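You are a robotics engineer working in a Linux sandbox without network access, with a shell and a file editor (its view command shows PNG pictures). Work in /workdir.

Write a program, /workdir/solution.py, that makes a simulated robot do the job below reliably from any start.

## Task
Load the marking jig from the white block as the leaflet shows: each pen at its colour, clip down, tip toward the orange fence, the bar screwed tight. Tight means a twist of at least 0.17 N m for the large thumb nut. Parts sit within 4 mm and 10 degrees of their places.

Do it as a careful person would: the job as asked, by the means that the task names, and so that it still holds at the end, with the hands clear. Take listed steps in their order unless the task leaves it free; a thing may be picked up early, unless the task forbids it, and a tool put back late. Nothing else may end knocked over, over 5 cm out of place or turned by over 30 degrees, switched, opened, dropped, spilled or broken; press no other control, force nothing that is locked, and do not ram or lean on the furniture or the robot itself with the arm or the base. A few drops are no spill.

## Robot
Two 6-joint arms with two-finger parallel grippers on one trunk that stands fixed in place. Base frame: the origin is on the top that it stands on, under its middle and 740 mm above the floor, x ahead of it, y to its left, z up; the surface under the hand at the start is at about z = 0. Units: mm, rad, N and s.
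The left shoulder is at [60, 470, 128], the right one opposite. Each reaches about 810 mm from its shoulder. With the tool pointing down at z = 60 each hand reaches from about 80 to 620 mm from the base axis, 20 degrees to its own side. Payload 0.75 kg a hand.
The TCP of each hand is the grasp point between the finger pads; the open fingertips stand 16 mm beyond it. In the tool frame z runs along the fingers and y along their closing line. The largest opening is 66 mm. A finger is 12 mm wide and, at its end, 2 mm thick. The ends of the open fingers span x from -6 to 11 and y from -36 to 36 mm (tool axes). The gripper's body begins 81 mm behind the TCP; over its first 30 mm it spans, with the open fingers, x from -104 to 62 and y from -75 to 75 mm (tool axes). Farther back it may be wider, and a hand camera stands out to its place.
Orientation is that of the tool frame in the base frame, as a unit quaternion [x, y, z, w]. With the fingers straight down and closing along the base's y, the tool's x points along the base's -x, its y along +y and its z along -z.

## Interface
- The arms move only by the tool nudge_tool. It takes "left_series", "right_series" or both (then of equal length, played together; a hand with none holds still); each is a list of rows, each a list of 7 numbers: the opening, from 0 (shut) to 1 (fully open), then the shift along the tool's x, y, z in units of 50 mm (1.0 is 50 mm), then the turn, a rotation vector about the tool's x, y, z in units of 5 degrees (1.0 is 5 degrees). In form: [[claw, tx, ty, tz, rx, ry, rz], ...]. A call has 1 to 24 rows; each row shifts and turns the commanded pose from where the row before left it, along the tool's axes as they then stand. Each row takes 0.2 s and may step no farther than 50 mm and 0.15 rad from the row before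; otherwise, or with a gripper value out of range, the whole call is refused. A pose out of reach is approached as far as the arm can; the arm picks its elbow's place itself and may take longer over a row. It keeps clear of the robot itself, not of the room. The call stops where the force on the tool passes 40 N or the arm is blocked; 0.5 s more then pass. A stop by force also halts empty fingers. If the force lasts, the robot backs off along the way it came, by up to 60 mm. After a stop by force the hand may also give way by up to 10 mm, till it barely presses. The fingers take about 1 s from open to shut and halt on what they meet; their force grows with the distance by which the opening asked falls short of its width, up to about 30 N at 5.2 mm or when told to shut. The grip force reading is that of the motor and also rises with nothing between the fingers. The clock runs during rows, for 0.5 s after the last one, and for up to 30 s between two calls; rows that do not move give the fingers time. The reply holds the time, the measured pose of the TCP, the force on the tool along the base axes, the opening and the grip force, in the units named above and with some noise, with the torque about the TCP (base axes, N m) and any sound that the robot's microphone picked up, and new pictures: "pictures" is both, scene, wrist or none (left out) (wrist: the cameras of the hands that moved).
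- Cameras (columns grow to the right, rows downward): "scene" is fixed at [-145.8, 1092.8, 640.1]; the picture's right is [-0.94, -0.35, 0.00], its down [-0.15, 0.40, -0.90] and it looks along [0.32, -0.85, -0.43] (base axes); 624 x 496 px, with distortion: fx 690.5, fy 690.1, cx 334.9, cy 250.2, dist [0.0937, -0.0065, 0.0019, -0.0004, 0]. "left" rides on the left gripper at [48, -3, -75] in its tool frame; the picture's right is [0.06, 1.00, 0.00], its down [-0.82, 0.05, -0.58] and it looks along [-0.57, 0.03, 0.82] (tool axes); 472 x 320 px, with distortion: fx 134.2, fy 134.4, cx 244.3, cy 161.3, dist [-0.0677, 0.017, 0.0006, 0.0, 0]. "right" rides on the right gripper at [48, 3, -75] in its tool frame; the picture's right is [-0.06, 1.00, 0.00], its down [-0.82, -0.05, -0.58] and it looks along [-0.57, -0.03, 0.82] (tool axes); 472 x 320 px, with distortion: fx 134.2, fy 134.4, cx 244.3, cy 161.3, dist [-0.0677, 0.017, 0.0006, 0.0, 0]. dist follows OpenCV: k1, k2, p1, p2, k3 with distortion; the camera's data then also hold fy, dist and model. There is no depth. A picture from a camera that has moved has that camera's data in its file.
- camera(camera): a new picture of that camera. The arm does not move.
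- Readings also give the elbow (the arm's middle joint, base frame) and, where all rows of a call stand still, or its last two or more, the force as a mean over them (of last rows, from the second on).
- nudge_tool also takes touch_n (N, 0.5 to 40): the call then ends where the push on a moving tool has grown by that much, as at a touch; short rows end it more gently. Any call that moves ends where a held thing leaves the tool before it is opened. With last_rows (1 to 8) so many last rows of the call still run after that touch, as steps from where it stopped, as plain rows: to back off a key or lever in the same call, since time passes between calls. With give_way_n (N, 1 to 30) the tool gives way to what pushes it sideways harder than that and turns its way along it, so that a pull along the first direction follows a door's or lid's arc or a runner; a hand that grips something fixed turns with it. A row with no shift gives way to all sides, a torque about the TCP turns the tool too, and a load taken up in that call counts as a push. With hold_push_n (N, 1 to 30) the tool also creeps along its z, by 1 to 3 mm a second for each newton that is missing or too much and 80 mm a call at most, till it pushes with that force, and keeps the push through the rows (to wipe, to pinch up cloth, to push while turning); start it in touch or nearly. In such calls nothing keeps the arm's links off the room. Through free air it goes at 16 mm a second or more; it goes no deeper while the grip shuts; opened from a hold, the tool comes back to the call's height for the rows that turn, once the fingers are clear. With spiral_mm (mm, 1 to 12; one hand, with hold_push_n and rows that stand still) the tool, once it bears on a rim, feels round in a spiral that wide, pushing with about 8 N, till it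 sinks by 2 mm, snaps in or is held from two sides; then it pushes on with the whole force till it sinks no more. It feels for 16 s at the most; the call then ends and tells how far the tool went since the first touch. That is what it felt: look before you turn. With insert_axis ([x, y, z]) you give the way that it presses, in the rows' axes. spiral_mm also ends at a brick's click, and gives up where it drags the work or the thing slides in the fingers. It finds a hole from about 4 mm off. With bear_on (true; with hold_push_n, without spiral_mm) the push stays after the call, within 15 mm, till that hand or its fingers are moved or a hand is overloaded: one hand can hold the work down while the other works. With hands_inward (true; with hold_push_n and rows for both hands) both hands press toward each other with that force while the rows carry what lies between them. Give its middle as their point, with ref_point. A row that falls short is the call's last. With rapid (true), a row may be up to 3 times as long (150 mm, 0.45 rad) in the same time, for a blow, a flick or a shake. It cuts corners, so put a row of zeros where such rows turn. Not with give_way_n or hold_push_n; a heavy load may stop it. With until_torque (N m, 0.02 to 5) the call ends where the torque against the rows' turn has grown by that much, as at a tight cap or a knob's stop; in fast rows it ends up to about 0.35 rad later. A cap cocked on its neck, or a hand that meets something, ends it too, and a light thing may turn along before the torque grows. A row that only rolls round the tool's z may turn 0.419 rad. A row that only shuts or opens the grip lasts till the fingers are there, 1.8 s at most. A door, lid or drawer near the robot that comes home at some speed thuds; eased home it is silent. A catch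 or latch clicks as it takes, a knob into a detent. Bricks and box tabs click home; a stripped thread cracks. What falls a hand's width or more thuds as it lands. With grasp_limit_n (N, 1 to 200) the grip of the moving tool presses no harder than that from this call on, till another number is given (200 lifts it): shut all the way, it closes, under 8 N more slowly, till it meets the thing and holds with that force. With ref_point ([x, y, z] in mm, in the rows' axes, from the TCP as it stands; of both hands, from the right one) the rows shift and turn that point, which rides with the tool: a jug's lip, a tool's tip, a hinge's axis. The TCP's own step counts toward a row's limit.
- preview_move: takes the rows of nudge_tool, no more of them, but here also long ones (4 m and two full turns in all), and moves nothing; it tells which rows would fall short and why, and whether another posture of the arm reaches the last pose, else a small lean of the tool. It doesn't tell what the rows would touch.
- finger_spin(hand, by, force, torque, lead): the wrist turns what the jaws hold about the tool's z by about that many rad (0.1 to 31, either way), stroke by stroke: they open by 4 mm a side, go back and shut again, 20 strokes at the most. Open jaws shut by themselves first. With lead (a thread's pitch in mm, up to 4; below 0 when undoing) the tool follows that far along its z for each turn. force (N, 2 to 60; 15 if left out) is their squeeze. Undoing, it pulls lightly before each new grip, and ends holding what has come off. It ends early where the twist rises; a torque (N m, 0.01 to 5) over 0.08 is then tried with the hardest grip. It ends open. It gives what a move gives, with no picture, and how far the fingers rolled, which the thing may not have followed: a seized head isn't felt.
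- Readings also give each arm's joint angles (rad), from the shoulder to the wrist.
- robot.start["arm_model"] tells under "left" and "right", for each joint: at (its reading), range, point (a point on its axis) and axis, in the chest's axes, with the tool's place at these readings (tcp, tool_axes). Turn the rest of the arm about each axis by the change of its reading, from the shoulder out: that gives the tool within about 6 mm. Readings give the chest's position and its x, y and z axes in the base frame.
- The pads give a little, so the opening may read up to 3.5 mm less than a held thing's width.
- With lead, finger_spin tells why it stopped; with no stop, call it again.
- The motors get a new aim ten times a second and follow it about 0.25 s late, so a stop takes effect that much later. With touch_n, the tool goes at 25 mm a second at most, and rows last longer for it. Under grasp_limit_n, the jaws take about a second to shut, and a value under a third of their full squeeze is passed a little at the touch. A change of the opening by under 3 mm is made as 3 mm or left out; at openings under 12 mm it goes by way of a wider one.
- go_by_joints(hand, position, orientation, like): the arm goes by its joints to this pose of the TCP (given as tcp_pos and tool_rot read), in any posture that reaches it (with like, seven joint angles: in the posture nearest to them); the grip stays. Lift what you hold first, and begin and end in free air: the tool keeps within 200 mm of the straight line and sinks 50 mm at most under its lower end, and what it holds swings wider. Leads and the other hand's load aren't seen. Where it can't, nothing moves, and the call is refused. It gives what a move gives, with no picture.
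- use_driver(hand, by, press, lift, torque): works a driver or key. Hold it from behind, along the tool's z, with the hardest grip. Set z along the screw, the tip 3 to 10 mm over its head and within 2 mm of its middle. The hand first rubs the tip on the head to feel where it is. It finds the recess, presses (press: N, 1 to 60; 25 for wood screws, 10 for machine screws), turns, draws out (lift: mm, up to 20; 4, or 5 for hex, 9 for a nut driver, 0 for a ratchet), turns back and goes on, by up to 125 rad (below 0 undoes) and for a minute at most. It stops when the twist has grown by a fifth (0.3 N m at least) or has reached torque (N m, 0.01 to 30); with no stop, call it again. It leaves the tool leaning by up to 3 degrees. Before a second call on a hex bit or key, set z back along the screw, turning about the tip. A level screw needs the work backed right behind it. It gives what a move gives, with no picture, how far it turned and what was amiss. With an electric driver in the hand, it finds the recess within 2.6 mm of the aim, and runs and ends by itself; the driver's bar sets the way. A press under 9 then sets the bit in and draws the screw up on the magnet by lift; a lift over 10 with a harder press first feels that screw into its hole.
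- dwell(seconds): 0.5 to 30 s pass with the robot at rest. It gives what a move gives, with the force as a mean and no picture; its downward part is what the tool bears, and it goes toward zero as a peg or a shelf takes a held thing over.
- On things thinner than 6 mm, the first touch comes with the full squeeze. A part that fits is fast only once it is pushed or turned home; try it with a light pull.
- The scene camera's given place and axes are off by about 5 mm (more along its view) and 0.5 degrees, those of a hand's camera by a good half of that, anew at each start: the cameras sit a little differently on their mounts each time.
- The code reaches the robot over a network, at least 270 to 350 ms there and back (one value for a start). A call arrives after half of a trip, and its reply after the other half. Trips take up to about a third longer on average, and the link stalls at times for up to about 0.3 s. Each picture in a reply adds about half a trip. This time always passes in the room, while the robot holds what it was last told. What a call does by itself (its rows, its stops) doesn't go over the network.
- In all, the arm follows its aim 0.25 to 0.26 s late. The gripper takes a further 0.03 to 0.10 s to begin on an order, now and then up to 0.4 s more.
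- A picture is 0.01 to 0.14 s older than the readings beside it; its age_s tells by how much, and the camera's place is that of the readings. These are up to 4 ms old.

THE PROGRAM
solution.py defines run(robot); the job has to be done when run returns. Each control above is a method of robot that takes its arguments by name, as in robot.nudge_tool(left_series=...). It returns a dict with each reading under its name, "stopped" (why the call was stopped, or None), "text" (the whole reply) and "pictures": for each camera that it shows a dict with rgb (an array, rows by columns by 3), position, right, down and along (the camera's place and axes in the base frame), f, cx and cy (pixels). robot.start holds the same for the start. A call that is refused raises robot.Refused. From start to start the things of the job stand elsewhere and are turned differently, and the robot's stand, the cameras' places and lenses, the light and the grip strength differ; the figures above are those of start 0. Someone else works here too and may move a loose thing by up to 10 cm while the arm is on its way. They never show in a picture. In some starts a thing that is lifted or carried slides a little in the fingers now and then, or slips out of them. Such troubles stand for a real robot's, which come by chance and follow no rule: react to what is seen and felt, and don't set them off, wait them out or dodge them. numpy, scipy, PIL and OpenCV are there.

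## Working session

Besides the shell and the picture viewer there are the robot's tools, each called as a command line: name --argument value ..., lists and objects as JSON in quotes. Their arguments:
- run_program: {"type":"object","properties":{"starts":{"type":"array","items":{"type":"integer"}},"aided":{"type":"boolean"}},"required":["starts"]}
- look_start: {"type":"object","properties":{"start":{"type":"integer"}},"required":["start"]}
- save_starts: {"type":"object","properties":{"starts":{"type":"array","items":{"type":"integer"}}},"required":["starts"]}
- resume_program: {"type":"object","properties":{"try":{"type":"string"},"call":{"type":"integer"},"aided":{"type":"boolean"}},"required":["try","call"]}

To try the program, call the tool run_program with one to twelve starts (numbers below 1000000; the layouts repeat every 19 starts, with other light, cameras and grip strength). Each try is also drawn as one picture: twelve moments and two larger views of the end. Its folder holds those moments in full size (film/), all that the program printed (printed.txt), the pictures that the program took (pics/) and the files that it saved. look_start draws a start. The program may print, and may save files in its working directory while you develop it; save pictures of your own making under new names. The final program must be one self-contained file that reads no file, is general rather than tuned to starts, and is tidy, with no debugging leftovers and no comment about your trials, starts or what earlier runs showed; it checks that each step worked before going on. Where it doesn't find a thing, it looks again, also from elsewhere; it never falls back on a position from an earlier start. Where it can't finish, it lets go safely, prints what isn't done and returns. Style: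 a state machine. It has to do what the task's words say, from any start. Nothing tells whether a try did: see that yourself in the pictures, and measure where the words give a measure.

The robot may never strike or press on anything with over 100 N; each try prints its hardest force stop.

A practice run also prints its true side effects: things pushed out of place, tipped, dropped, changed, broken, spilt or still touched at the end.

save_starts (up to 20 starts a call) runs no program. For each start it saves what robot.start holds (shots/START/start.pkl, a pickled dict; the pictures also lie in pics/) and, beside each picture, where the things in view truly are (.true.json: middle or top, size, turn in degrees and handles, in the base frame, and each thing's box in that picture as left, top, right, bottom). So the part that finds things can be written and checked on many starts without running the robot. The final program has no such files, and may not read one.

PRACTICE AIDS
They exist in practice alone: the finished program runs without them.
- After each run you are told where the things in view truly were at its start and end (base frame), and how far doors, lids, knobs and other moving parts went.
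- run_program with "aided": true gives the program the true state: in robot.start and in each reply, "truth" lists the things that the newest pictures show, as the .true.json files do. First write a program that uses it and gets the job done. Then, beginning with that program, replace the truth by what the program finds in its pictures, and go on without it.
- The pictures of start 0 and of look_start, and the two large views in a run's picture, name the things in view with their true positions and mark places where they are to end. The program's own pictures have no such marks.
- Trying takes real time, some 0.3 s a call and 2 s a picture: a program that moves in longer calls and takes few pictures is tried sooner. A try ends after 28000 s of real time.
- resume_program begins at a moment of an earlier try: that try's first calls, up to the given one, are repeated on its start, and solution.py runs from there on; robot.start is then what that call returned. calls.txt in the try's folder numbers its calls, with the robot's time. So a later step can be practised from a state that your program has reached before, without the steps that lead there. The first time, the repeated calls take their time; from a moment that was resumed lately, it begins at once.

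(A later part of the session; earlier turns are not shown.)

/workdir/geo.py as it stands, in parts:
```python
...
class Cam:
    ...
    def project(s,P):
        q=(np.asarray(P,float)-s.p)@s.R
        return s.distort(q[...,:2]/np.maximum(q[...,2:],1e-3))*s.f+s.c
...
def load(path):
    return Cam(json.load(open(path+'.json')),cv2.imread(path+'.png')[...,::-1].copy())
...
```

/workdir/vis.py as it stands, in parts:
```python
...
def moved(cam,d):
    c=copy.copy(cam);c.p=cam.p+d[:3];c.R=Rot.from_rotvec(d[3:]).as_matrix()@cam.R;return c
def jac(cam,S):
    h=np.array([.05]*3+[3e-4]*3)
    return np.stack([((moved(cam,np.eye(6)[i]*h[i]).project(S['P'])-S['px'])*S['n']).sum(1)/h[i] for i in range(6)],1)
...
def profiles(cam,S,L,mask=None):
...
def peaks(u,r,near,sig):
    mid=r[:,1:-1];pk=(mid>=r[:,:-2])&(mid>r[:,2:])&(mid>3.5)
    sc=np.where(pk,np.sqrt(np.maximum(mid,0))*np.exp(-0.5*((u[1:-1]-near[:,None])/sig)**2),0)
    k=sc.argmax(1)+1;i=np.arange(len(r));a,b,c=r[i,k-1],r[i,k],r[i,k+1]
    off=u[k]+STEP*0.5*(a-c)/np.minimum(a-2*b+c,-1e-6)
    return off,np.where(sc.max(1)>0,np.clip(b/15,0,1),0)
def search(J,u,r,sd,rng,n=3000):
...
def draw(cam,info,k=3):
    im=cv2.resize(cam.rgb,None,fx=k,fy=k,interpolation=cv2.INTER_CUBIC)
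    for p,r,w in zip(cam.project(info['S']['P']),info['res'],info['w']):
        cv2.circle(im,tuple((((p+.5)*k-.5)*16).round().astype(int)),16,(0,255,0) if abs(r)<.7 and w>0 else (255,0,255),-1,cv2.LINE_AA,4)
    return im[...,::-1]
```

View /workdir/tmp/a.png

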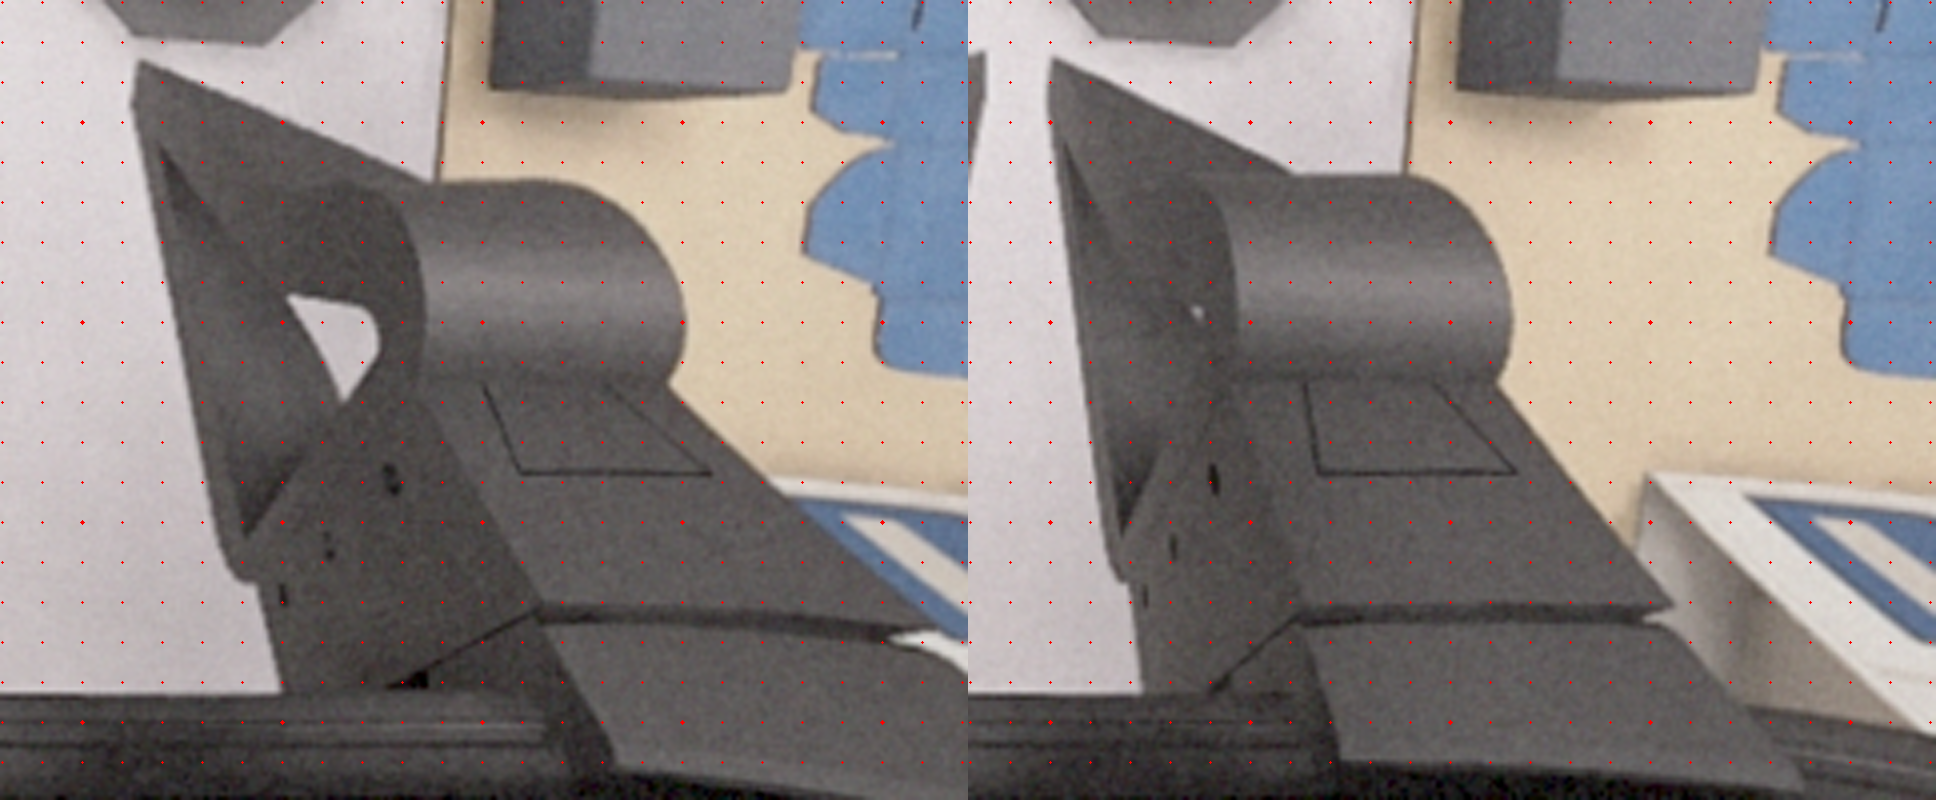

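```bash
cd /workdir; cat > tmp/fi.py <<'E'
import sys; sys.path.insert(0,'.')
from model import *
from kin import *
from scipy.optimize import least_squares
np.set_printoptions(precision=2,suppress=True,linewidth=200)
def toolcam(o,h):
    c=Cam(o['pictures'][h]);p=np.array(o[h+'_tcp_pos']);R=Rot.from_quat(o[h+'_tool_rot']).as_matrix()
    c.p=R.T@(c.p-p);c.R=R.T@c.R;return c
LOG=pickle.load(open('runs/004_start3/log.pkl','rb'))
O={h:[o for hh,tag,q,o in LOG if hh==h and tag=='open'] for h in('left','right')}
A=[(140,60),(132,102),(432,181),(540,180),(640,230),(686,320),(668,382),(930,622),(220,545),(245,582),(282,690)]
B=[(85,58),(80,100),(322,175),(435,175),(505,225),(544,320),(530,382),(705,605),(140,550),(152,582),(174,692)]
for a,b in zip(A,B):
    obs=[]
    for o,px in ((O['left'][2],a),(O['left'][4],b)):
        c=toolcam(o,'left');c.p=c.p-[0,o['left_gripper_width']/2,0];obs.append((c,np.array(px)/4-.375+[230,120]))
    print(tri(obs))
for st in range(19):
    s=pickle.load(open(f'shots/{st}/start.pkl','rb'))
    print(st,[np.r_[toolcam(s,h).p,np.degrees(Rot.from_matrix(toolcam(s,h).R).as_rotvec())] for h in ('left','right')],s['pictures']['left']['dist'],s['pictures']['right']['cx'])
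E
python3 tmp/fi.py
```

```text
[ 5.5  -0.62 21.21]
[-4.06 -0.78 22.08]
[ 20.88  16.59 -36.76]
[ 21.71  26.76 -37.03]
[ 25.41  23.37 -48.14]
[ 21.68  24.83 -52.99]
[ 17.09  25.53 -54.55]
[ 15.89  26.68 -66.24]
[-31.41   6.95 -47.66]
[-23.71   6.44 -53.79]
[-21.76   6.97 -63.43]
0 [array([ 47.65,  -2.5 , -74.53, -28.11, -26.41,  83.66]), array([ 47.69,   3.19, -75.62, -26.88, -28.5 ,  90.31])] [-0.07  0.02  0.    0.    0.  ] 244.3
1 [array([ 47.35,  -2.05, -74.63, -28.  , -26.38,  83.64]), array([ 47.95,   3.33, -76.06, -26.83, -28.49,  90.27])] [-0.07  0.02  0.    0.    0.  ] 244.3
2 [array([ 48.05,  -3.1 , -74.31, -28.04, -26.42,  83.62]), array([ 47.87,   2.3 , -76.12, -26.83, -28.49,  90.14])] [-0.07  0.02  0.    0.    0.  ] 244.3
3 [array([ 47.54,  -2.35, -74.43, -28.1 , -26.52,  83.64]), array([ 48.  ,   3.1 , -75.92, -26.94, -28.53,  90.29])] [-0.07  0.02  0.    0.    0.  ] 244.3
4 [array([ 47.4 ,  -3.4 , -74.52, -28.14, -26.39,  83.61]), array([ 47.02,   2.61, -75.93, -26.95, -28.51,  90.18])] [-0.07  0.02  0.    0.    0.  ] 244.3
5 [array([ 48.2 ,  -2.35, -74.52, -28.03, -26.41,  83.69]), array([ 47.86,   2.65, -75.52, -26.83, -28.47,  90.21])] [-0.07  0.02  0.    0.    0.  ] 244.3
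6 [array([ 48.15,  -2.7 , -74.62, -27.91, -26.42,  83.64]), array([ 47.8 ,   2.43, -76.16, -26.76, -28.44,  90.2 ])] [-0.07  0.02  0.    0.    0.  ] 244.3
7 [array([ 47.85,  -2.65, -74.53, -28.14, -26.59,  83.68]), array([ 48.1 ,   2.9 , -76.02, -26.93, -28.69,  90.25])] [-0.07  0.02  0.    0.    0.  ] 244.3
8 [array([ 47.44,  -3.7 , -74.23, -28.08, -26.35,  83.58]), array([ 47.2 ,   2.33, -75.86, -26.8 , -28.59,  90.14])] [-0.07  0.02  0.    0.    0.  ] 244.3
9 [array([ 48.2 ,  -2.4 , -74.33, -27.88, -26.45,  83.63]), array([ 48.4 ,   2.68, -75.95, -26.84, -28.69,  90.22])] [-0.07  0.02  0.    0.    0.  ] 244.3
10 [array([ 47.75,  -3.35, -74.72, -28.01, -26.45,  83.67]), array([ 47.5 ,   1.99, -75.93, -26.92, -28.55,  90.18])] [-0.07  0.02  0.    0.    0.  ] 244.3
11 [array([ 47.5 ,  -2.45, -74.44, -28.11, -26.45,  83.62]), array([ 47.69,   3.48, -75.52, -26.94, -28.51,  90.27])] [-0.07  0.02  0.    0.    0.  ] 244.3
12 [array([ 47.2 ,  -2.6 , -74.34, -28.09, -26.44,  83.62]), array([ 47.26,   3.25, -75.82, -26.95, -28.53,  90.17])] [-0.07  0.02  0.    0.    0.  ] 244.3
13 [array([ 48.25,  -2.65, -74.23, -28.09, -26.53,  83.57]), array([ 47.95,   2.83, -75.76, -26.83, -28.57,  90.2 ])] [-0.07  0.02  0.    0.    0.  ] 244.3
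14 [array([ 47.05,  -2.6 , -74.52, -28.03, -26.38,  83.6 ]), array([ 47.  ,   3.13, -75.88, -26.8 , -28.4 ,  90.19])] [-0.07  0.02  0.    0.    0.  ] 244.3
15 [array([ 46.65,  -2.5 , -74.83, -28.15, -26.4 ,  83.72]), array([ 47.41,   3.41, -75.82, -26.92, -28.46,  90.28])] [-0.07  0.02  0.    0.    0.  ] 244.3
16 [array([ 46.85,  -3.15, -74.34, -28.11, -26.25,  83.65]), array([ 47.35,   3.18, -76.06, -26.9 , -28.49,  90.2 ])] [-0.07  0.02  0.    0.    0.  ] 244.3
17 [array([ 47.9 ,  -2.55, -74.63, -28.06, -26.41,  83.67]), array([ 47.74,   3.14, -75.62, -26.78, -28.44,  90.29])] [-0.07  0.02  0.    0.    0.  ] 244.3
18 [array([ 47.09,  -3.25, -74.63, -28.1 , -26.45,  83.53]), array([ 47.02,   2.96, -75.53, -26.93, -28.44,  90.11])] [-0.07  0.02  0.    0.    0.  ] 244.3
```

```bash
cd /workdir; cat > tmp/fi2.py <<'E'
import sys; sys.path.insert(0,'.')
from model import *
from kin import *
from scipy.optimize import least_squares
np.set_printoptions(precision=2,suppress=True,linewidth=200)
def toolcam(o,h):
    c=Cam(o['pictures'][h]);p=np.array(o[h+'_tcp_pos']);R=Rot.from_quat(o[h+'_tool_rot']).as_matrix()
    c.p=R.T@(c.p-p);c.R=R.T@c.R;return c
sets={}
for st in range(19):
    s=pickle.load(open(f'shots/{st}/start.pkl','rb'))
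    for h in('left','right'): sets[st,h]=[(toolcam(s,h),66.)]
for st,run in((3,'004_start3'),(6,'003_start6')):
    for h,tag,q,o in pickle.load(open(f'runs/{run}/log.pkl','rb')):
        if h in o.get('pictures',{}) and o[h+'_gripper_width']>5 and (st==3 or o[h+'_gripper_width']<60): sets[st,h].append((toolcam(o,h),o[h+'_gripper_width']))
M={h:(np.mean([v[0][0].p for k,v in sets.items() if k[1]==h],0),Rot.from_matrix([v[0][0].R for k,v in sets.items() if k[1]==h]).mean().as_matrix()) for h in('left','right')}
for h in M: print(h,M[h][0],Rot.from_matrix(M[h][1]).as_rotvec().round(4).tolist())
for k,v in sets.items():
    for c,w in v: c.p,c.R=M[k[1]]
V=np.array([[6,0,17],[-5,0,17],[21,17,-38],[22,25,-38],[-31,7,-48],[17,25.5,-56],[16,26.5,-67]],float)
SEG=[(0,2,14,0.08,0.9),(1,0,3,.2,.8),(4,1,20,.1,.95),(2,3,4,.15,.8),(5,6,6,.15,.7)]
def pts(V,w):
    P=[];T=[]
    for a,b,n,t0,t1 in SEG:
        for t in np.linspace(t0,t1,n):
            for s in(1,-1):
                f=np.array([1,s,1]);P.append((V[a]+t*(V[b]-V[a])+[0,w/2,0])*f);T.append((V[b]-V[a])*f*s)
    return np.array(P),np.array(T)
def samp(c,V,w):
    P,T=pts(V,w);px=c.project(P);tg=c.project(P+T*1e-3)-px;tg/=np.linalg.norm(tg,axis=1)[:,None]
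    return dict(P=P,px=px,n=np.stack([tg[:,1],-tg[:,0]],1),diff=np.ones((len(P),3)))
off={k:np.zeros(6) for k in sets};rng=np.random.default_rng(0);sd=np.array([2.5]*3+[.005]*3)
for k,v in sets.items():
    c,w=v[0];S=samp(c,V,w);u,r=profiles(c,S,30);off[k]=search(jac(c,S),u,r,sd,rng)
for it,sig in enumerate((4,3,3,2,2,1.5,1.5,1,1,1)):
    n=V.size;N=n+6*len(sets);H=np.zeros((N,N));b=np.zeros(N);H[:n,:n]=np.eye(n)/3**2;G=[]
    for i,(k,v) in enumerate(sets.items()):
        ix=np.r_[:n,n+6*i:n+6*i+6];H[ix[n:],ix[n:]]+=1/sd**2;b[ix[n:]]-=off[k]/sd**2
        for c,w in v:
            c=moved(c,off[k]);S=samp(c,V,w);J=jac(c,S);u,r=profiles(c,S,12);o,wt=peaks(u,r,np.zeros(len(r)),sig)
            wt=wt*(S['px'][:,0]>4)*(S['px'][:,0]<467);G.append(((np.abs(o)<.6)&(wt>0)).mean());wt=wt/(1+(o/(.5*sig))**2)/.5**2
            K=np.stack([-((pts(V+np.eye(n)[j].reshape(V.shape),w)[0]-S['P'])*J[:,:3]).sum(1) for j in range(n)],1)
            A=np.c_[K,J];H[np.ix_(ix,ix)]+=(A*wt[:,None]).T@A;b[ix]+=(A*wt[:,None]).T@o
    d=np.linalg.solve(H,b);V+=d[:n].reshape(V.shape)
    for i,k in enumerate(sets): off[k]=off[k]+d[n+6*i:n+6*i+6]
    print(it,np.mean(G),np.min(G))
print(V);O=np.array(list(off.values()));print(O.mean(0),O.std(0),np.abs(O).max(0));print(off[6,'left'],off[6,'right'],off[3,'left'])
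ims=[]
for k,j in(((3,'left'),0),((3,'left'),5),((6,'left'),0),((9,'right'),0)):
    c,w=sets[k][j];c=moved(c,off[k]);S=samp(c,V,w);ims.append(draw(c,dict(S=S,res=np.zeros(200),w=np.ones(200)),2)[200:])
cv2.imwrite('tmp/a.png',np.vstack([np.hstack(ims[:2]),np.hstack(ims[2:])]))
E
python3 tmp/fi2.py
```

```text
left [ 47.58  -2.75 -74.49] [-0.4898, -0.4612, 1.4597]
right [ 47.62   2.89 -75.85] [-0.469, -0.4977, 1.5746]
0 0.46513002364066197 0.23404255319148937
1 0.7927501970055163 0.3617021276595745
2 0.8437746256895197 0.425531914893617
3 0.850472813238771 0.48936170212765956
4 0.852245862884161 0.574468085106383
5 0.8488967691095354 0.5851063829787234
6 0.8441686367218286 0.5638297872340425
7 0.840031520882585 0.5638297872340425
8 0.8390464933018128 0.5531914893617021
9 0.8386524822695038 0.5531914893617021
[[  8.82   0.29  17.03]
 [ -1.06  -0.03  16.16]
 [ 18.76  24.3  -34.92]
 [ 22.97  17.64 -40.87]
 [-25.36   6.71 -50.24]
 [ 18.8   27.34 -55.4 ]
 [ 19.13  26.76 -66.89]]
[ 0.   -0.05 -0.   -0.    0.   -0.  ] [1.87 1.79 2.41 0.   0.   0.  ] [4.01 4.24 6.53 0.01 0.01 0.02]
[-0.86 -3.21 -1.76 -0.   -0.   -0.  ] [-0.9  -1.9  -0.58  0.    0.   -0.  ] [ 1.46  1.26 -4.3  -0.01  0.   -0.  ]
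```

View /workdir/tmp/a.png

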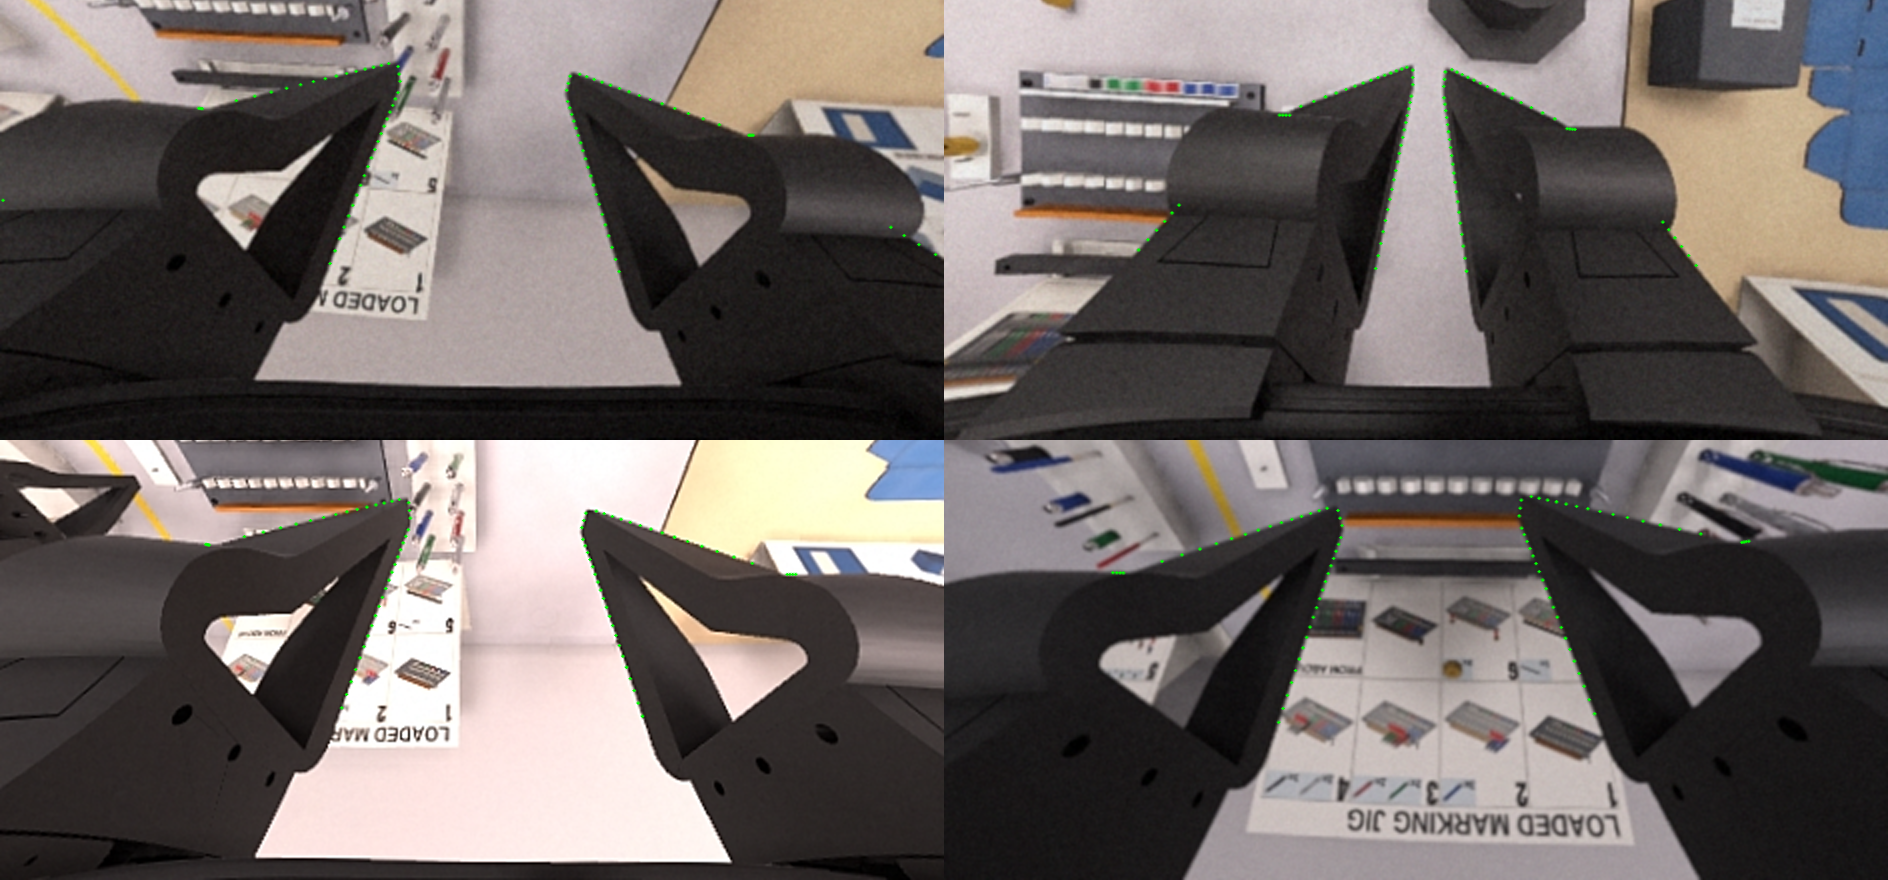

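```bash
cd /workdir; python3 - <<'E'
s=open('tmp/fi2.py').read()
s=s.replace("V=np.array([[6,0,17],[-5,0,17],[21,17,-38],[22,25,-38],[-31,7,-48],[17,25.5,-56],[16,26.5,-67]],float)",
"V=np.array([[8.8,0.2,16.5],[-1,0,16.2],[20,18,-36],[23,25,-40],[-25.4,6.7,-50],[23,17,-40],[0,0,0]]*2,float)")
s=s.replace("SEG=[(0,2,14,0.08,0.9),(1,0,3,.2,.8),(4,1,20,.1,.95),(2,3,4,.15,.8),(5,6,6,.15,.7)]","SEG=[(0,2,14,0.1,0.85),(1,0,3,.2,.8),(4,1,20,.1,.95),(5,3,4,.1,.7)]")
s=s.replace("f=np.array([1,s,1]);P.append((V[a]+t*(V[b]-V[a])+[0,w/2,0])*f);T.append((V[b]-V[a])*f*s)","f=np.array([1,s,1]);U=V[:7] if s>0 else V[7:];P.append((U[a]+t*(U[b]-U[a])+(U[6]*.1+[0,1,0])*w/2)*f);T.append((U[b]-U[a])*f*s)")
s=s.replace("print(O.mean(0),O.std(0),np.abs(O).max(0))","O[:,3:]*=57.3;print(O[::2].mean(0),O[1::2].mean(0),O.std(0),np.abs(O).max(0))")
open('tmp/fi3.py','w').write(s)
E
python3 tmp/fi3.py
```

```text
left [ 47.58  -2.75 -74.49] [-0.4898, -0.4612, 1.4597]
right [ 47.62   2.89 -75.85] [-0.469, -0.4977, 1.5746]
0 0.7249322493224933 0.47560975609756095
1 0.9101174345076785 0.7804878048780488
2 0.9500903342366757 0.7926829268292683
3 0.9539295392953929 0.8048780487804879
4 0.9541553748870824 0.7926829268292683
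5 0.9552845528455285 0.7926829268292683
6 0.9566395663956639 0.7926829268292683
7 0.9568654019873533 0.7926829268292683
8 0.9586720867208673 0.8048780487804879
9 0.9582204155374888 0.8048780487804879
[[ 13.08  -0.06   6.85]
 [  4.19  -0.26   6.45]
 [ 21.02  20.18 -35.39]
 [ 27.8   25.5  -46.23]
 [-17.74   5.98 -52.93]
 [ 27.59  16.47 -46.8 ]
 [ -0.    -1.06  -0.03]
 [ 12.77   0.51   7.48]
 [  4.01   0.17   6.45]
 [ 20.53  21.23 -35.06]
 [ 27.68  25.14 -46.06]
 [-17.97   6.2  -52.78]
 [ 26.99  16.75 -46.03]
 [  0.05  -1.08  -0.11]]
[-0.32  0.37  0.06 -0.12 -0.   -0.08] [ 0.16 -0.37  0.14  0.12  0.    0.08] [1.78 1.59 2.33 0.17 0.16 0.15] [4.16 3.53 6.05 0.35 0.36 0.33]
[-0.54 -2.62 -1.55 -0.   -0.01 -0.  ] [-0.86 -2.05 -0.59  0.    0.   -0.  ] [ 1.31  1.43 -3.9  -0.    0.   -0.  ]
```

View /workdir/tmp/a.png

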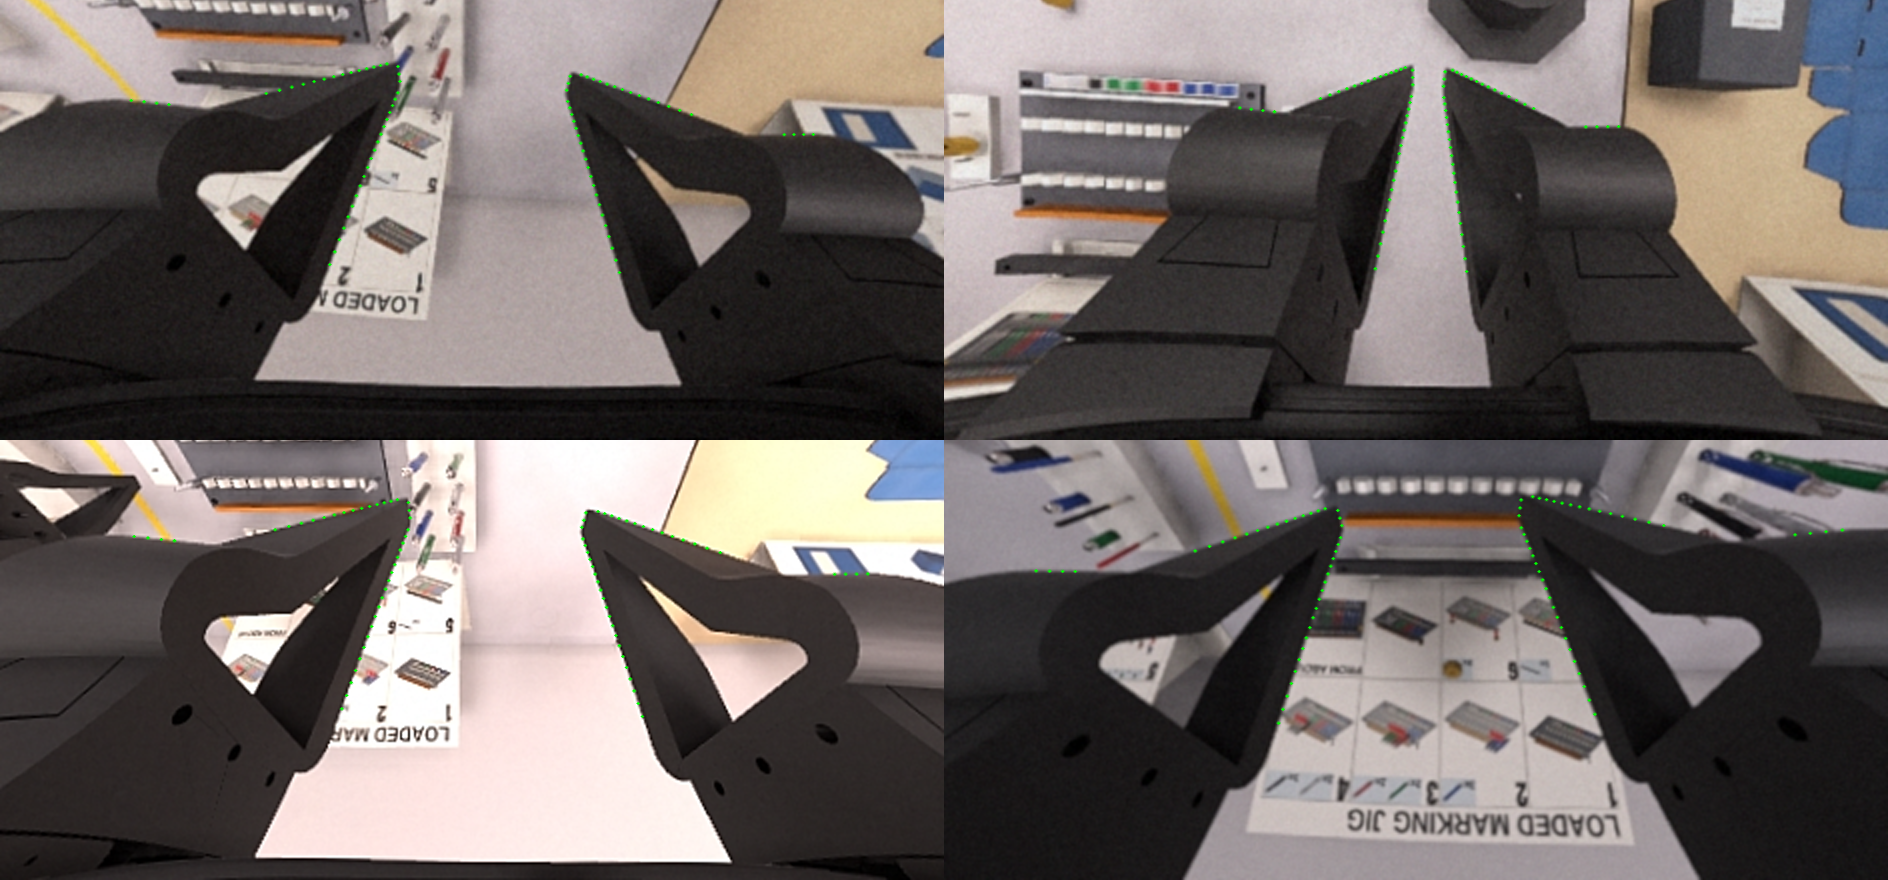

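```bash
cd /workdir; sed -i 's/U=V\[:7\] if s>0 else V\[7:\]/U=V[:7]/; s/(U\[6\]\*.1+\[0,1,0\])\*w\/2/np.array([0,w\/2,0])/' tmp/fi3.py; python3 tmp/fi3.py | grep -v '^[0-8] '
```

```text
left [ 47.58  -2.75 -74.49] [-0.4898, -0.4612, 1.4597]
right [ 47.62   2.89 -75.85] [-0.469, -0.4977, 1.5746]
9 0.9559620596205961 0.8048780487804879
[[  8.97   0.22  16.6 ]
 [ -0.91  -0.07  15.83]
 [ 18.41  24.52 -34.04]
 [ 25.81  25.37 -43.6 ]
 [-25.27   6.73 -49.97]
 [ 25.31  16.57 -43.86]
 [  0.     0.     0.  ]
 [  8.8    0.2   16.5 ]
 [ -1.     0.    16.2 ]
 [ 20.    18.   -36.  ]
 [ 23.    25.   -40.  ]
 [-25.4    6.7  -50.  ]
 [ 23.    17.   -40.  ]
 [  0.     0.     0.  ]]
[-0.27  0.13  0.04 -0.19 -0.01 -0.11] [ 0.27 -0.06 -0.05  0.04  0.01  0.05] [1.99 1.72 2.59 0.16 0.16 0.15] [4.6  4.24 6.68 0.37 0.37 0.32]
[-0.54 -3.17 -1.8  -0.   -0.   -0.  ] [-0.87 -1.93 -0.85  0.    0.   -0.  ] [ 1.58  1.2  -4.38 -0.01  0.   -0.  ]
```

```bash
cd /workdir; cat >> kin.py <<'E'
LO=np.array([-3.05,-1.815,0.035,-3.05,-1.83,-3.05]);HI=np.array([3.05,1.22,3.106,3.05,2.199,3.05])
def aik(h,p,R):
    s=-1 if h=='left' else 1
    w=p-199.8*R[:,2]-[60,-470*s,128];r=np.hypot(w[0],w[1]);d=np.linalg.norm(w)
    L1=np.hypot(59.55,300);off=np.arctan2(59.55,300)
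    if d>L1+300: return None
    e=np.arccos((d*d-L1*L1-300*300)/(600*L1))
    q1=s*np.arctan2(w[1],w[0]);q2=np.arctan2(r,w[2])-np.arctan2(300*np.sin(e),L1+300*np.cos(e))-off;q3=e+off
    M=Rot.from_euler('ZY',[s*q1,q2+q3]).as_matrix().T@R
    a,b,c=Rot.from_matrix(M).as_euler('ZYZ')
    return np.array([q1,q2,q3,s*a,b,s*c])
E
cat > tmp/r1.py <<'E'
import sys; sys.path.insert(0,'.')
from kin import *
np.set_printoptions(precision=2,suppress=True,linewidth=200)
def grip(G,a,c,beta,roll=0):
    a=np.array(a,float);c=Rot.from_rotvec(a*np.radians(roll)).apply(c);b=np.radians(beta)
    z=a*np.sin(b)+c*np.cos(b);x=a*np.cos(b)-c*np.sin(b);R=np.array([x,np.cross(z,x),z]).T
    return G-R@[3.5,0,10],R
for off in ((0,0),(-50,0),(0,100),(-50,100)):
    print(off)
    for row,col,psis in ((1,0,(-90,-45,0)),(1,2,(-90,)),(1,4,(-90,)),(0,0,(90,70,45,0)),(0,2,(90,75)),(0,4,(90,75))):
        for psi in psis:
            G=np.array([261+42*col+off[0],231+48*row+off[1],76.]);c=np.array([np.cos(np.radians(psi)),np.sin(np.radians(psi)),0])
            print('  ',row,col,psi,aik('left',*grip(G,(0,0,-1),c,30)),aik('left',*grip(G+[0,0,150*row+60*(1-row)],(0,0,-1),c,30)))
    for slot,roll in ((0,0),(6,0),(7,0),(7,-10),(8,-10),(9,-10),(9,-15)):
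        G=np.array([312+off[0],117-26*slot+off[1],28.]);print('   slot',slot,roll,aik('left',*grip(G,(1,0,0),[0,0,-1.],30,roll)),aik('left',*grip(G+[0,0,50],(1,0,0),[0,0,-1.],30,roll)))
E
python3 tmp/r1.py
```

```text
(0, 0)
   1 0 -90 [ 0.05 -0.09  2.63  1.3   1.11 -2.47] [ 0.05 -0.48  2.35  1.08  1.38 -1.8 ]
   1 0 -45 [ 0.71 -0.48  2.96  2.98  0.39 -3.03] [ 0.71 -0.92  2.57  0.15  0.45 -0.17]
   1 0 0 [ 1.46 -0.12  2.66 -1.34  1.08  2.46] [ 1.46 -0.51  2.37 -1.09  1.34  1.77]
   1 2 -90 [ 0.04  0.13  2.34  1.25  1.15 -2.39] [ 0.04 -0.19  2.1   1.08  1.37 -1.85]
   1 4 -90 [ 0.03  0.33  2.01  1.2   1.2  -2.26] [ 0.03  0.08  1.79  1.07  1.4  -1.82]
   0 0 90 [ 1.12  0.57  1.57 -0.42  1.96  2.74] [ 1.12  0.48  1.51 -0.45  2.1   2.67]
   0 0 70 [ 1.24  0.49  1.74 -0.59  1.81  2.6 ] [ 1.24  0.38  1.68 -0.62  1.94  2.51]
   0 0 45 [ 1.37  0.34  1.99 -0.81  1.57  2.49] [ 1.37  0.22  1.93 -0.81  1.7   2.36]
   0 0 0 [ 1.48  0.02  2.5  -1.31  1.1   2.43] [ 1.48 -0.17  2.43 -1.2   1.19  2.16]
   0 2 90 [ 0.97  0.7   1.34 -0.56  2.    2.56] [ 0.97  0.62  1.28 -0.61  2.12  2.47]
   0 2 75 [ 1.05  0.61  1.51 -0.69  1.84  2.47] [ 1.05  0.52  1.45 -0.72  1.95  2.36]
   0 4 90 [ 0.85  0.89  0.97 -0.71  2.07  2.34] [ 0.85  0.83  0.89 -0.77  2.18  2.22]
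   0 4 75 [ 0.91  0.76  1.23 -0.8   1.85  2.28] [ 0.91  0.68  1.16 -0.84  1.95  2.17]
   slot 0 0 [ 1.18  0.31  1.94 -0.69  0.81 -1.49] [ 1.18  0.21  1.88 -0.62  0.93 -1.61]
   slot 6 0 [ 1.29  0.74  1.17 -0.56  1.14 -1.63] [ 1.29  0.69  1.1  -0.53  1.25 -1.7 ]
   slot 7 0 [ 1.31  0.84  0.98 -0.54  1.22 -1.67] [ 1.31  0.8   0.9  -0.52  1.33 -1.74]
   slot 7 -10 [ 1.29  0.73  1.21 -0.56  0.97 -1.53] [ 1.29  0.67  1.14 -0.52  1.07 -1.61]
   slot 8 -10 [ 1.31  0.82  1.03 -0.54  1.05 -1.57] [ 1.31  0.77  0.95 -0.51  1.16 -1.64]
   slot 9 -10 [ 1.32  0.95  0.79 -0.51  1.15 -1.63] [ 1.32  0.92  0.68 -0.49  1.27 -1.7 ]
   slot 9 -15 [ 1.31  0.87  0.94 -0.53  1.   -1.54] [ 1.31  0.83  0.86 -0.49  1.11 -1.62]
(-50, 0)
   1 0 -90 [ 0.07 -0.25  2.8   1.32  1.1  -2.47] [ 0.07 -0.68  2.47  1.07  1.4  -1.73]
   1 0 -45 [ 1.21 -0.67  3.05 -2.12  0.44  2.39] [ 1.21 -1.06  2.61 -0.61  0.68  0.72]
   1 0 0 [ 1.72 -0.11  2.66 -1.15  1.22  2.51] [ 1.72 -0.51  2.37 -1.03  1.55  1.89]
   1 2 -90 [ 0.05  0.    2.52  1.28  1.13 -2.44] [ 0.05 -0.36  2.25  1.08  1.37 -1.83]
   1 4 -90 [ 0.03  0.21  2.21  1.23  1.16 -2.34] [ 0.03 -0.08  1.98  1.08  1.38 -1.85]
   0 0 90 [ 1.22  0.52  1.67 -0.32  1.95  2.84] [ 1.22  0.42  1.61 -0.35  2.1   2.78]
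   0 0 70 [ 1.36  0.45  1.8  -0.5   1.83  2.7 ] [ 1.36  0.34  1.74 -0.53  1.97  2.61]
   0 0 45 [ 1.51  0.32  2.02 -0.71  1.63  2.57] [ 1.51  0.2   1.96 -0.73  1.77  2.45]
   0 0 0 [ 1.69  0.02  2.5  -1.16  1.22  2.47] [ 1.69 -0.17  2.42 -1.09  1.33  2.23]
   0 2 90 [ 1.06  0.62  1.49 -0.48  1.97  2.67] [ 1.06  0.53  1.43 -0.52  2.11  2.59]
   0 2 75 [ 1.14  0.54  1.63 -0.61  1.84  2.57] [ 1.14  0.45  1.57 -0.64  1.97  2.47]
   0 4 90 [ 0.92  0.77  1.21 -0.62  2.02  2.48] [ 0.92  0.69  1.14 -0.67  2.14  2.38]
   0 4 75 [ 0.99  0.66  1.41 -0.74  1.84  2.39] [ 0.99  0.57  1.35 -0.77  1.95  2.29]
   slot 0 0 [ 1.31  0.27  2.01 -0.7   0.85 -1.37] [ 1.31  0.17  1.95 -0.62  0.98 -1.49]
   slot 6 0 [ 1.39  0.7   1.25 -0.57  1.15 -1.53] [ 1.39  0.64  1.18 -0.54  1.26 -1.6 ]
   slot 7 0 [ 1.4   0.8   1.07 -0.55  1.23 -1.57] [ 1.4   0.75  0.99 -0.53  1.34 -1.64]
   slot 7 -10 [ 1.39  0.69  1.28 -0.59  0.98 -1.42] [ 1.39  0.62  1.22 -0.55  1.09 -1.5 ]
   slot 8 -10 [ 1.4   0.78  1.11 -0.56  1.06 -1.46] [ 1.4   0.73  1.04 -0.53  1.16 -1.54]
   slot 9 -10 [ 1.4   0.89  0.9  -0.54  1.15 -1.52] [ 1.4   0.85  0.81 -0.51  1.26 -1.59]
   slot 9 -15 [ 1.4   0.83  1.03 -0.57  1.01 -1.43] [ 1.4   0.78  0.96 -0.53  1.12 -1.51]
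(0, 100)
   1 0 -90 [-0.42 -0.04  2.57  0.94  1.36 -2.58] [-0.42 -0.41  2.3   0.94  1.75 -2.06]
   1 0 -45 [-0.46 -0.57  3.01  1.44  0.97 -2.31] [-0.46 -0.99  2.59  1.03  1.27 -1.43]
   1 0 0 [ 1.34 -0.5   2.98 -1.39  1.03  2.36] [ 1.34 -0.93  2.57 -1.05  1.34  1.52]
   1 2 -90 [-0.3   0.16  2.29  1.01  1.35 -2.47] [-0.3  -0.15  2.05  0.98  1.65 -2.01]
   1 4 -90 [-0.24  0.36  1.97  1.03  1.38 -2.33] [-0.24  0.11  1.75  1.    1.62 -1.94]
   0 0 90 [ 1.01  0.35  1.98 -0.49  1.76  2.73] [ 1.01  0.23  1.92 -0.51  1.92  2.65]
   0 0 70 [ 1.15  0.26  2.13 -0.65  1.63  2.64] [ 1.15  0.12  2.08 -0.67  1.78  2.52]
   0 0 45 [ 1.3   0.11  2.37 -0.86  1.44  2.57] [ 1.3  -0.06  2.3  -0.85  1.59  2.39]
   0 0 0 [ 1.42 -0.28  2.83 -1.37  1.06  2.46] [ 1.42 -0.55  2.73 -1.2   1.17  2.06]
   0 2 90 [ 0.84  0.48  1.75 -0.63  1.78  2.57] [ 0.84  0.37  1.7  -0.66  1.91  2.47]
   0 2 75 [ 0.92  0.39  1.91 -0.76  1.64  2.51] [ 0.92  0.27  1.85 -0.77  1.76  2.38]
   0 4 90 [ 0.71  0.64  1.45 -0.74  1.82  2.4 ] [ 0.71  0.55  1.39 -0.77  1.93  2.29]
   0 4 75 [ 0.77  0.53  1.65 -0.86  1.63  2.34] [ 0.77  0.43  1.59 -0.87  1.73  2.22]
   slot 0 0 [ 1.05  0.07  2.29 -0.79  0.66 -1.47] [ 1.05 -0.05  2.23 -0.65  0.79 -1.66]
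   slot 6 0 [ 1.23  0.45  1.71 -0.64  0.91 -1.53] [ 1.23  0.37  1.65 -0.59  1.02 -1.62]
   slot 7 0 [ 1.25  0.51  1.59 -0.62  0.96 -1.55] [ 1.25  0.44  1.53 -0.57  1.07 -1.64]
   slot 7 -10 [ 1.23  0.44  1.73 -0.67  0.74 -1.41] [ 1.23  0.35  1.68 -0.59  0.85 -1.53]
   slot 8 -10 [ 1.25  0.51  1.61 -0.64  0.79 -1.44] [ 1.25  0.43  1.56 -0.57  0.9  -1.54]
   slot 9 -10 [ 1.26  0.58  1.49 -0.61  0.85 -1.47] [ 1.26  0.51  1.43 -0.56  0.96 -1.56]
   slot 9 -15 [ 1.25  0.54  1.57 -0.65  0.73 -1.39] [ 1.25  0.46  1.51 -0.58  0.84 -1.5 ]
(-50, 100)
   1 0 -90 [-0.53 -0.17  2.72  0.86  1.4  -2.64] [-0.53 -0.58  2.41  0.9   1.87 -2.08]
   1 0 -45 [-0.99 -0.91  3.1   1.03  1.42 -2.21] [-0.99 -1.18  2.63  1.06  1.81 -1.57]
   1 0 0 [ 1.88 -0.49  2.97 -1.01  1.34  2.5 ] [ 1.88 -0.92  2.57 -1.01  1.8   1.79]
   1 2 -90 [-0.36  0.04  2.46  0.98  1.35 -2.53] [-0.36 -0.3   2.21  0.96  1.7  -2.04]
   1 4 -90 [-0.27  0.24  2.16  1.02  1.36 -2.41] [-0.27 -0.04  1.94  0.99  1.63 -1.99]
   0 0 90 [ 1.13  0.29  2.08 -0.39  1.76  2.83] [ 1.13  0.16  2.02 -0.41  1.94  2.76]
   0 0 70 [ 1.29  0.21  2.2  -0.54  1.66  2.74] [ 1.29  0.07  2.14 -0.56  1.84  2.63]
   0 0 45 [ 1.48  0.08  2.4  -0.73  1.51  2.65] [ 1.48 -0.09  2.33 -0.73  1.69  2.5 ]
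   0 0 0 [ 1.78 -0.28  2.83 -1.11  1.25  2.53] [ 1.78 -0.54  2.72 -1.03  1.43  2.2 ]
   0 2 90 [ 0.94  0.4   1.89 -0.55  1.77  2.67] [ 0.94  0.28  1.84 -0.58  1.91  2.57]
   0 2 75 [ 1.03  0.32  2.03 -0.68  1.65  2.6 ] [ 1.03  0.19  1.97 -0.69  1.79  2.48]
   0 4 90 [ 0.79  0.54  1.64 -0.68  1.79  2.5 ] [ 0.79  0.44  1.58 -0.71  1.91  2.4 ]
   0 4 75 [ 0.85  0.44  1.81 -0.8   1.63  2.44] [ 0.85  0.33  1.76 -0.82  1.74  2.32]
   slot 0 0 [ 1.21  0.02  2.37 -0.79  0.72 -1.33] [ 1.21 -0.11  2.3  -0.66  0.87 -1.51]
   slot 6 0 [ 1.34  0.41  1.77 -0.65  0.94 -1.41] [ 1.34  0.32  1.72 -0.59  1.06 -1.51]
   slot 7 0 [ 1.36  0.48  1.65 -0.62  0.99 -1.44] [ 1.36  0.4   1.59 -0.58  1.1  -1.53]
   slot 7 -10 [ 1.34  0.4   1.8  -0.7   0.78 -1.29] [ 1.34  0.31  1.74 -0.62  0.89 -1.4 ]
   slot 8 -10 [ 1.36  0.47  1.68 -0.67  0.83 -1.32] [ 1.36  0.39  1.62 -0.6   0.94 -1.42]
   slot 9 -10 [ 1.37  0.54  1.55 -0.64  0.88 -1.35] [ 1.37  0.47  1.5  -0.58  0.98 -1.45]
   slot 9 -15 [ 1.36  0.5   1.63 -0.69  0.77 -1.26] [ 1.36  0.42  1.58 -0.62  0.87 -1.37]
```

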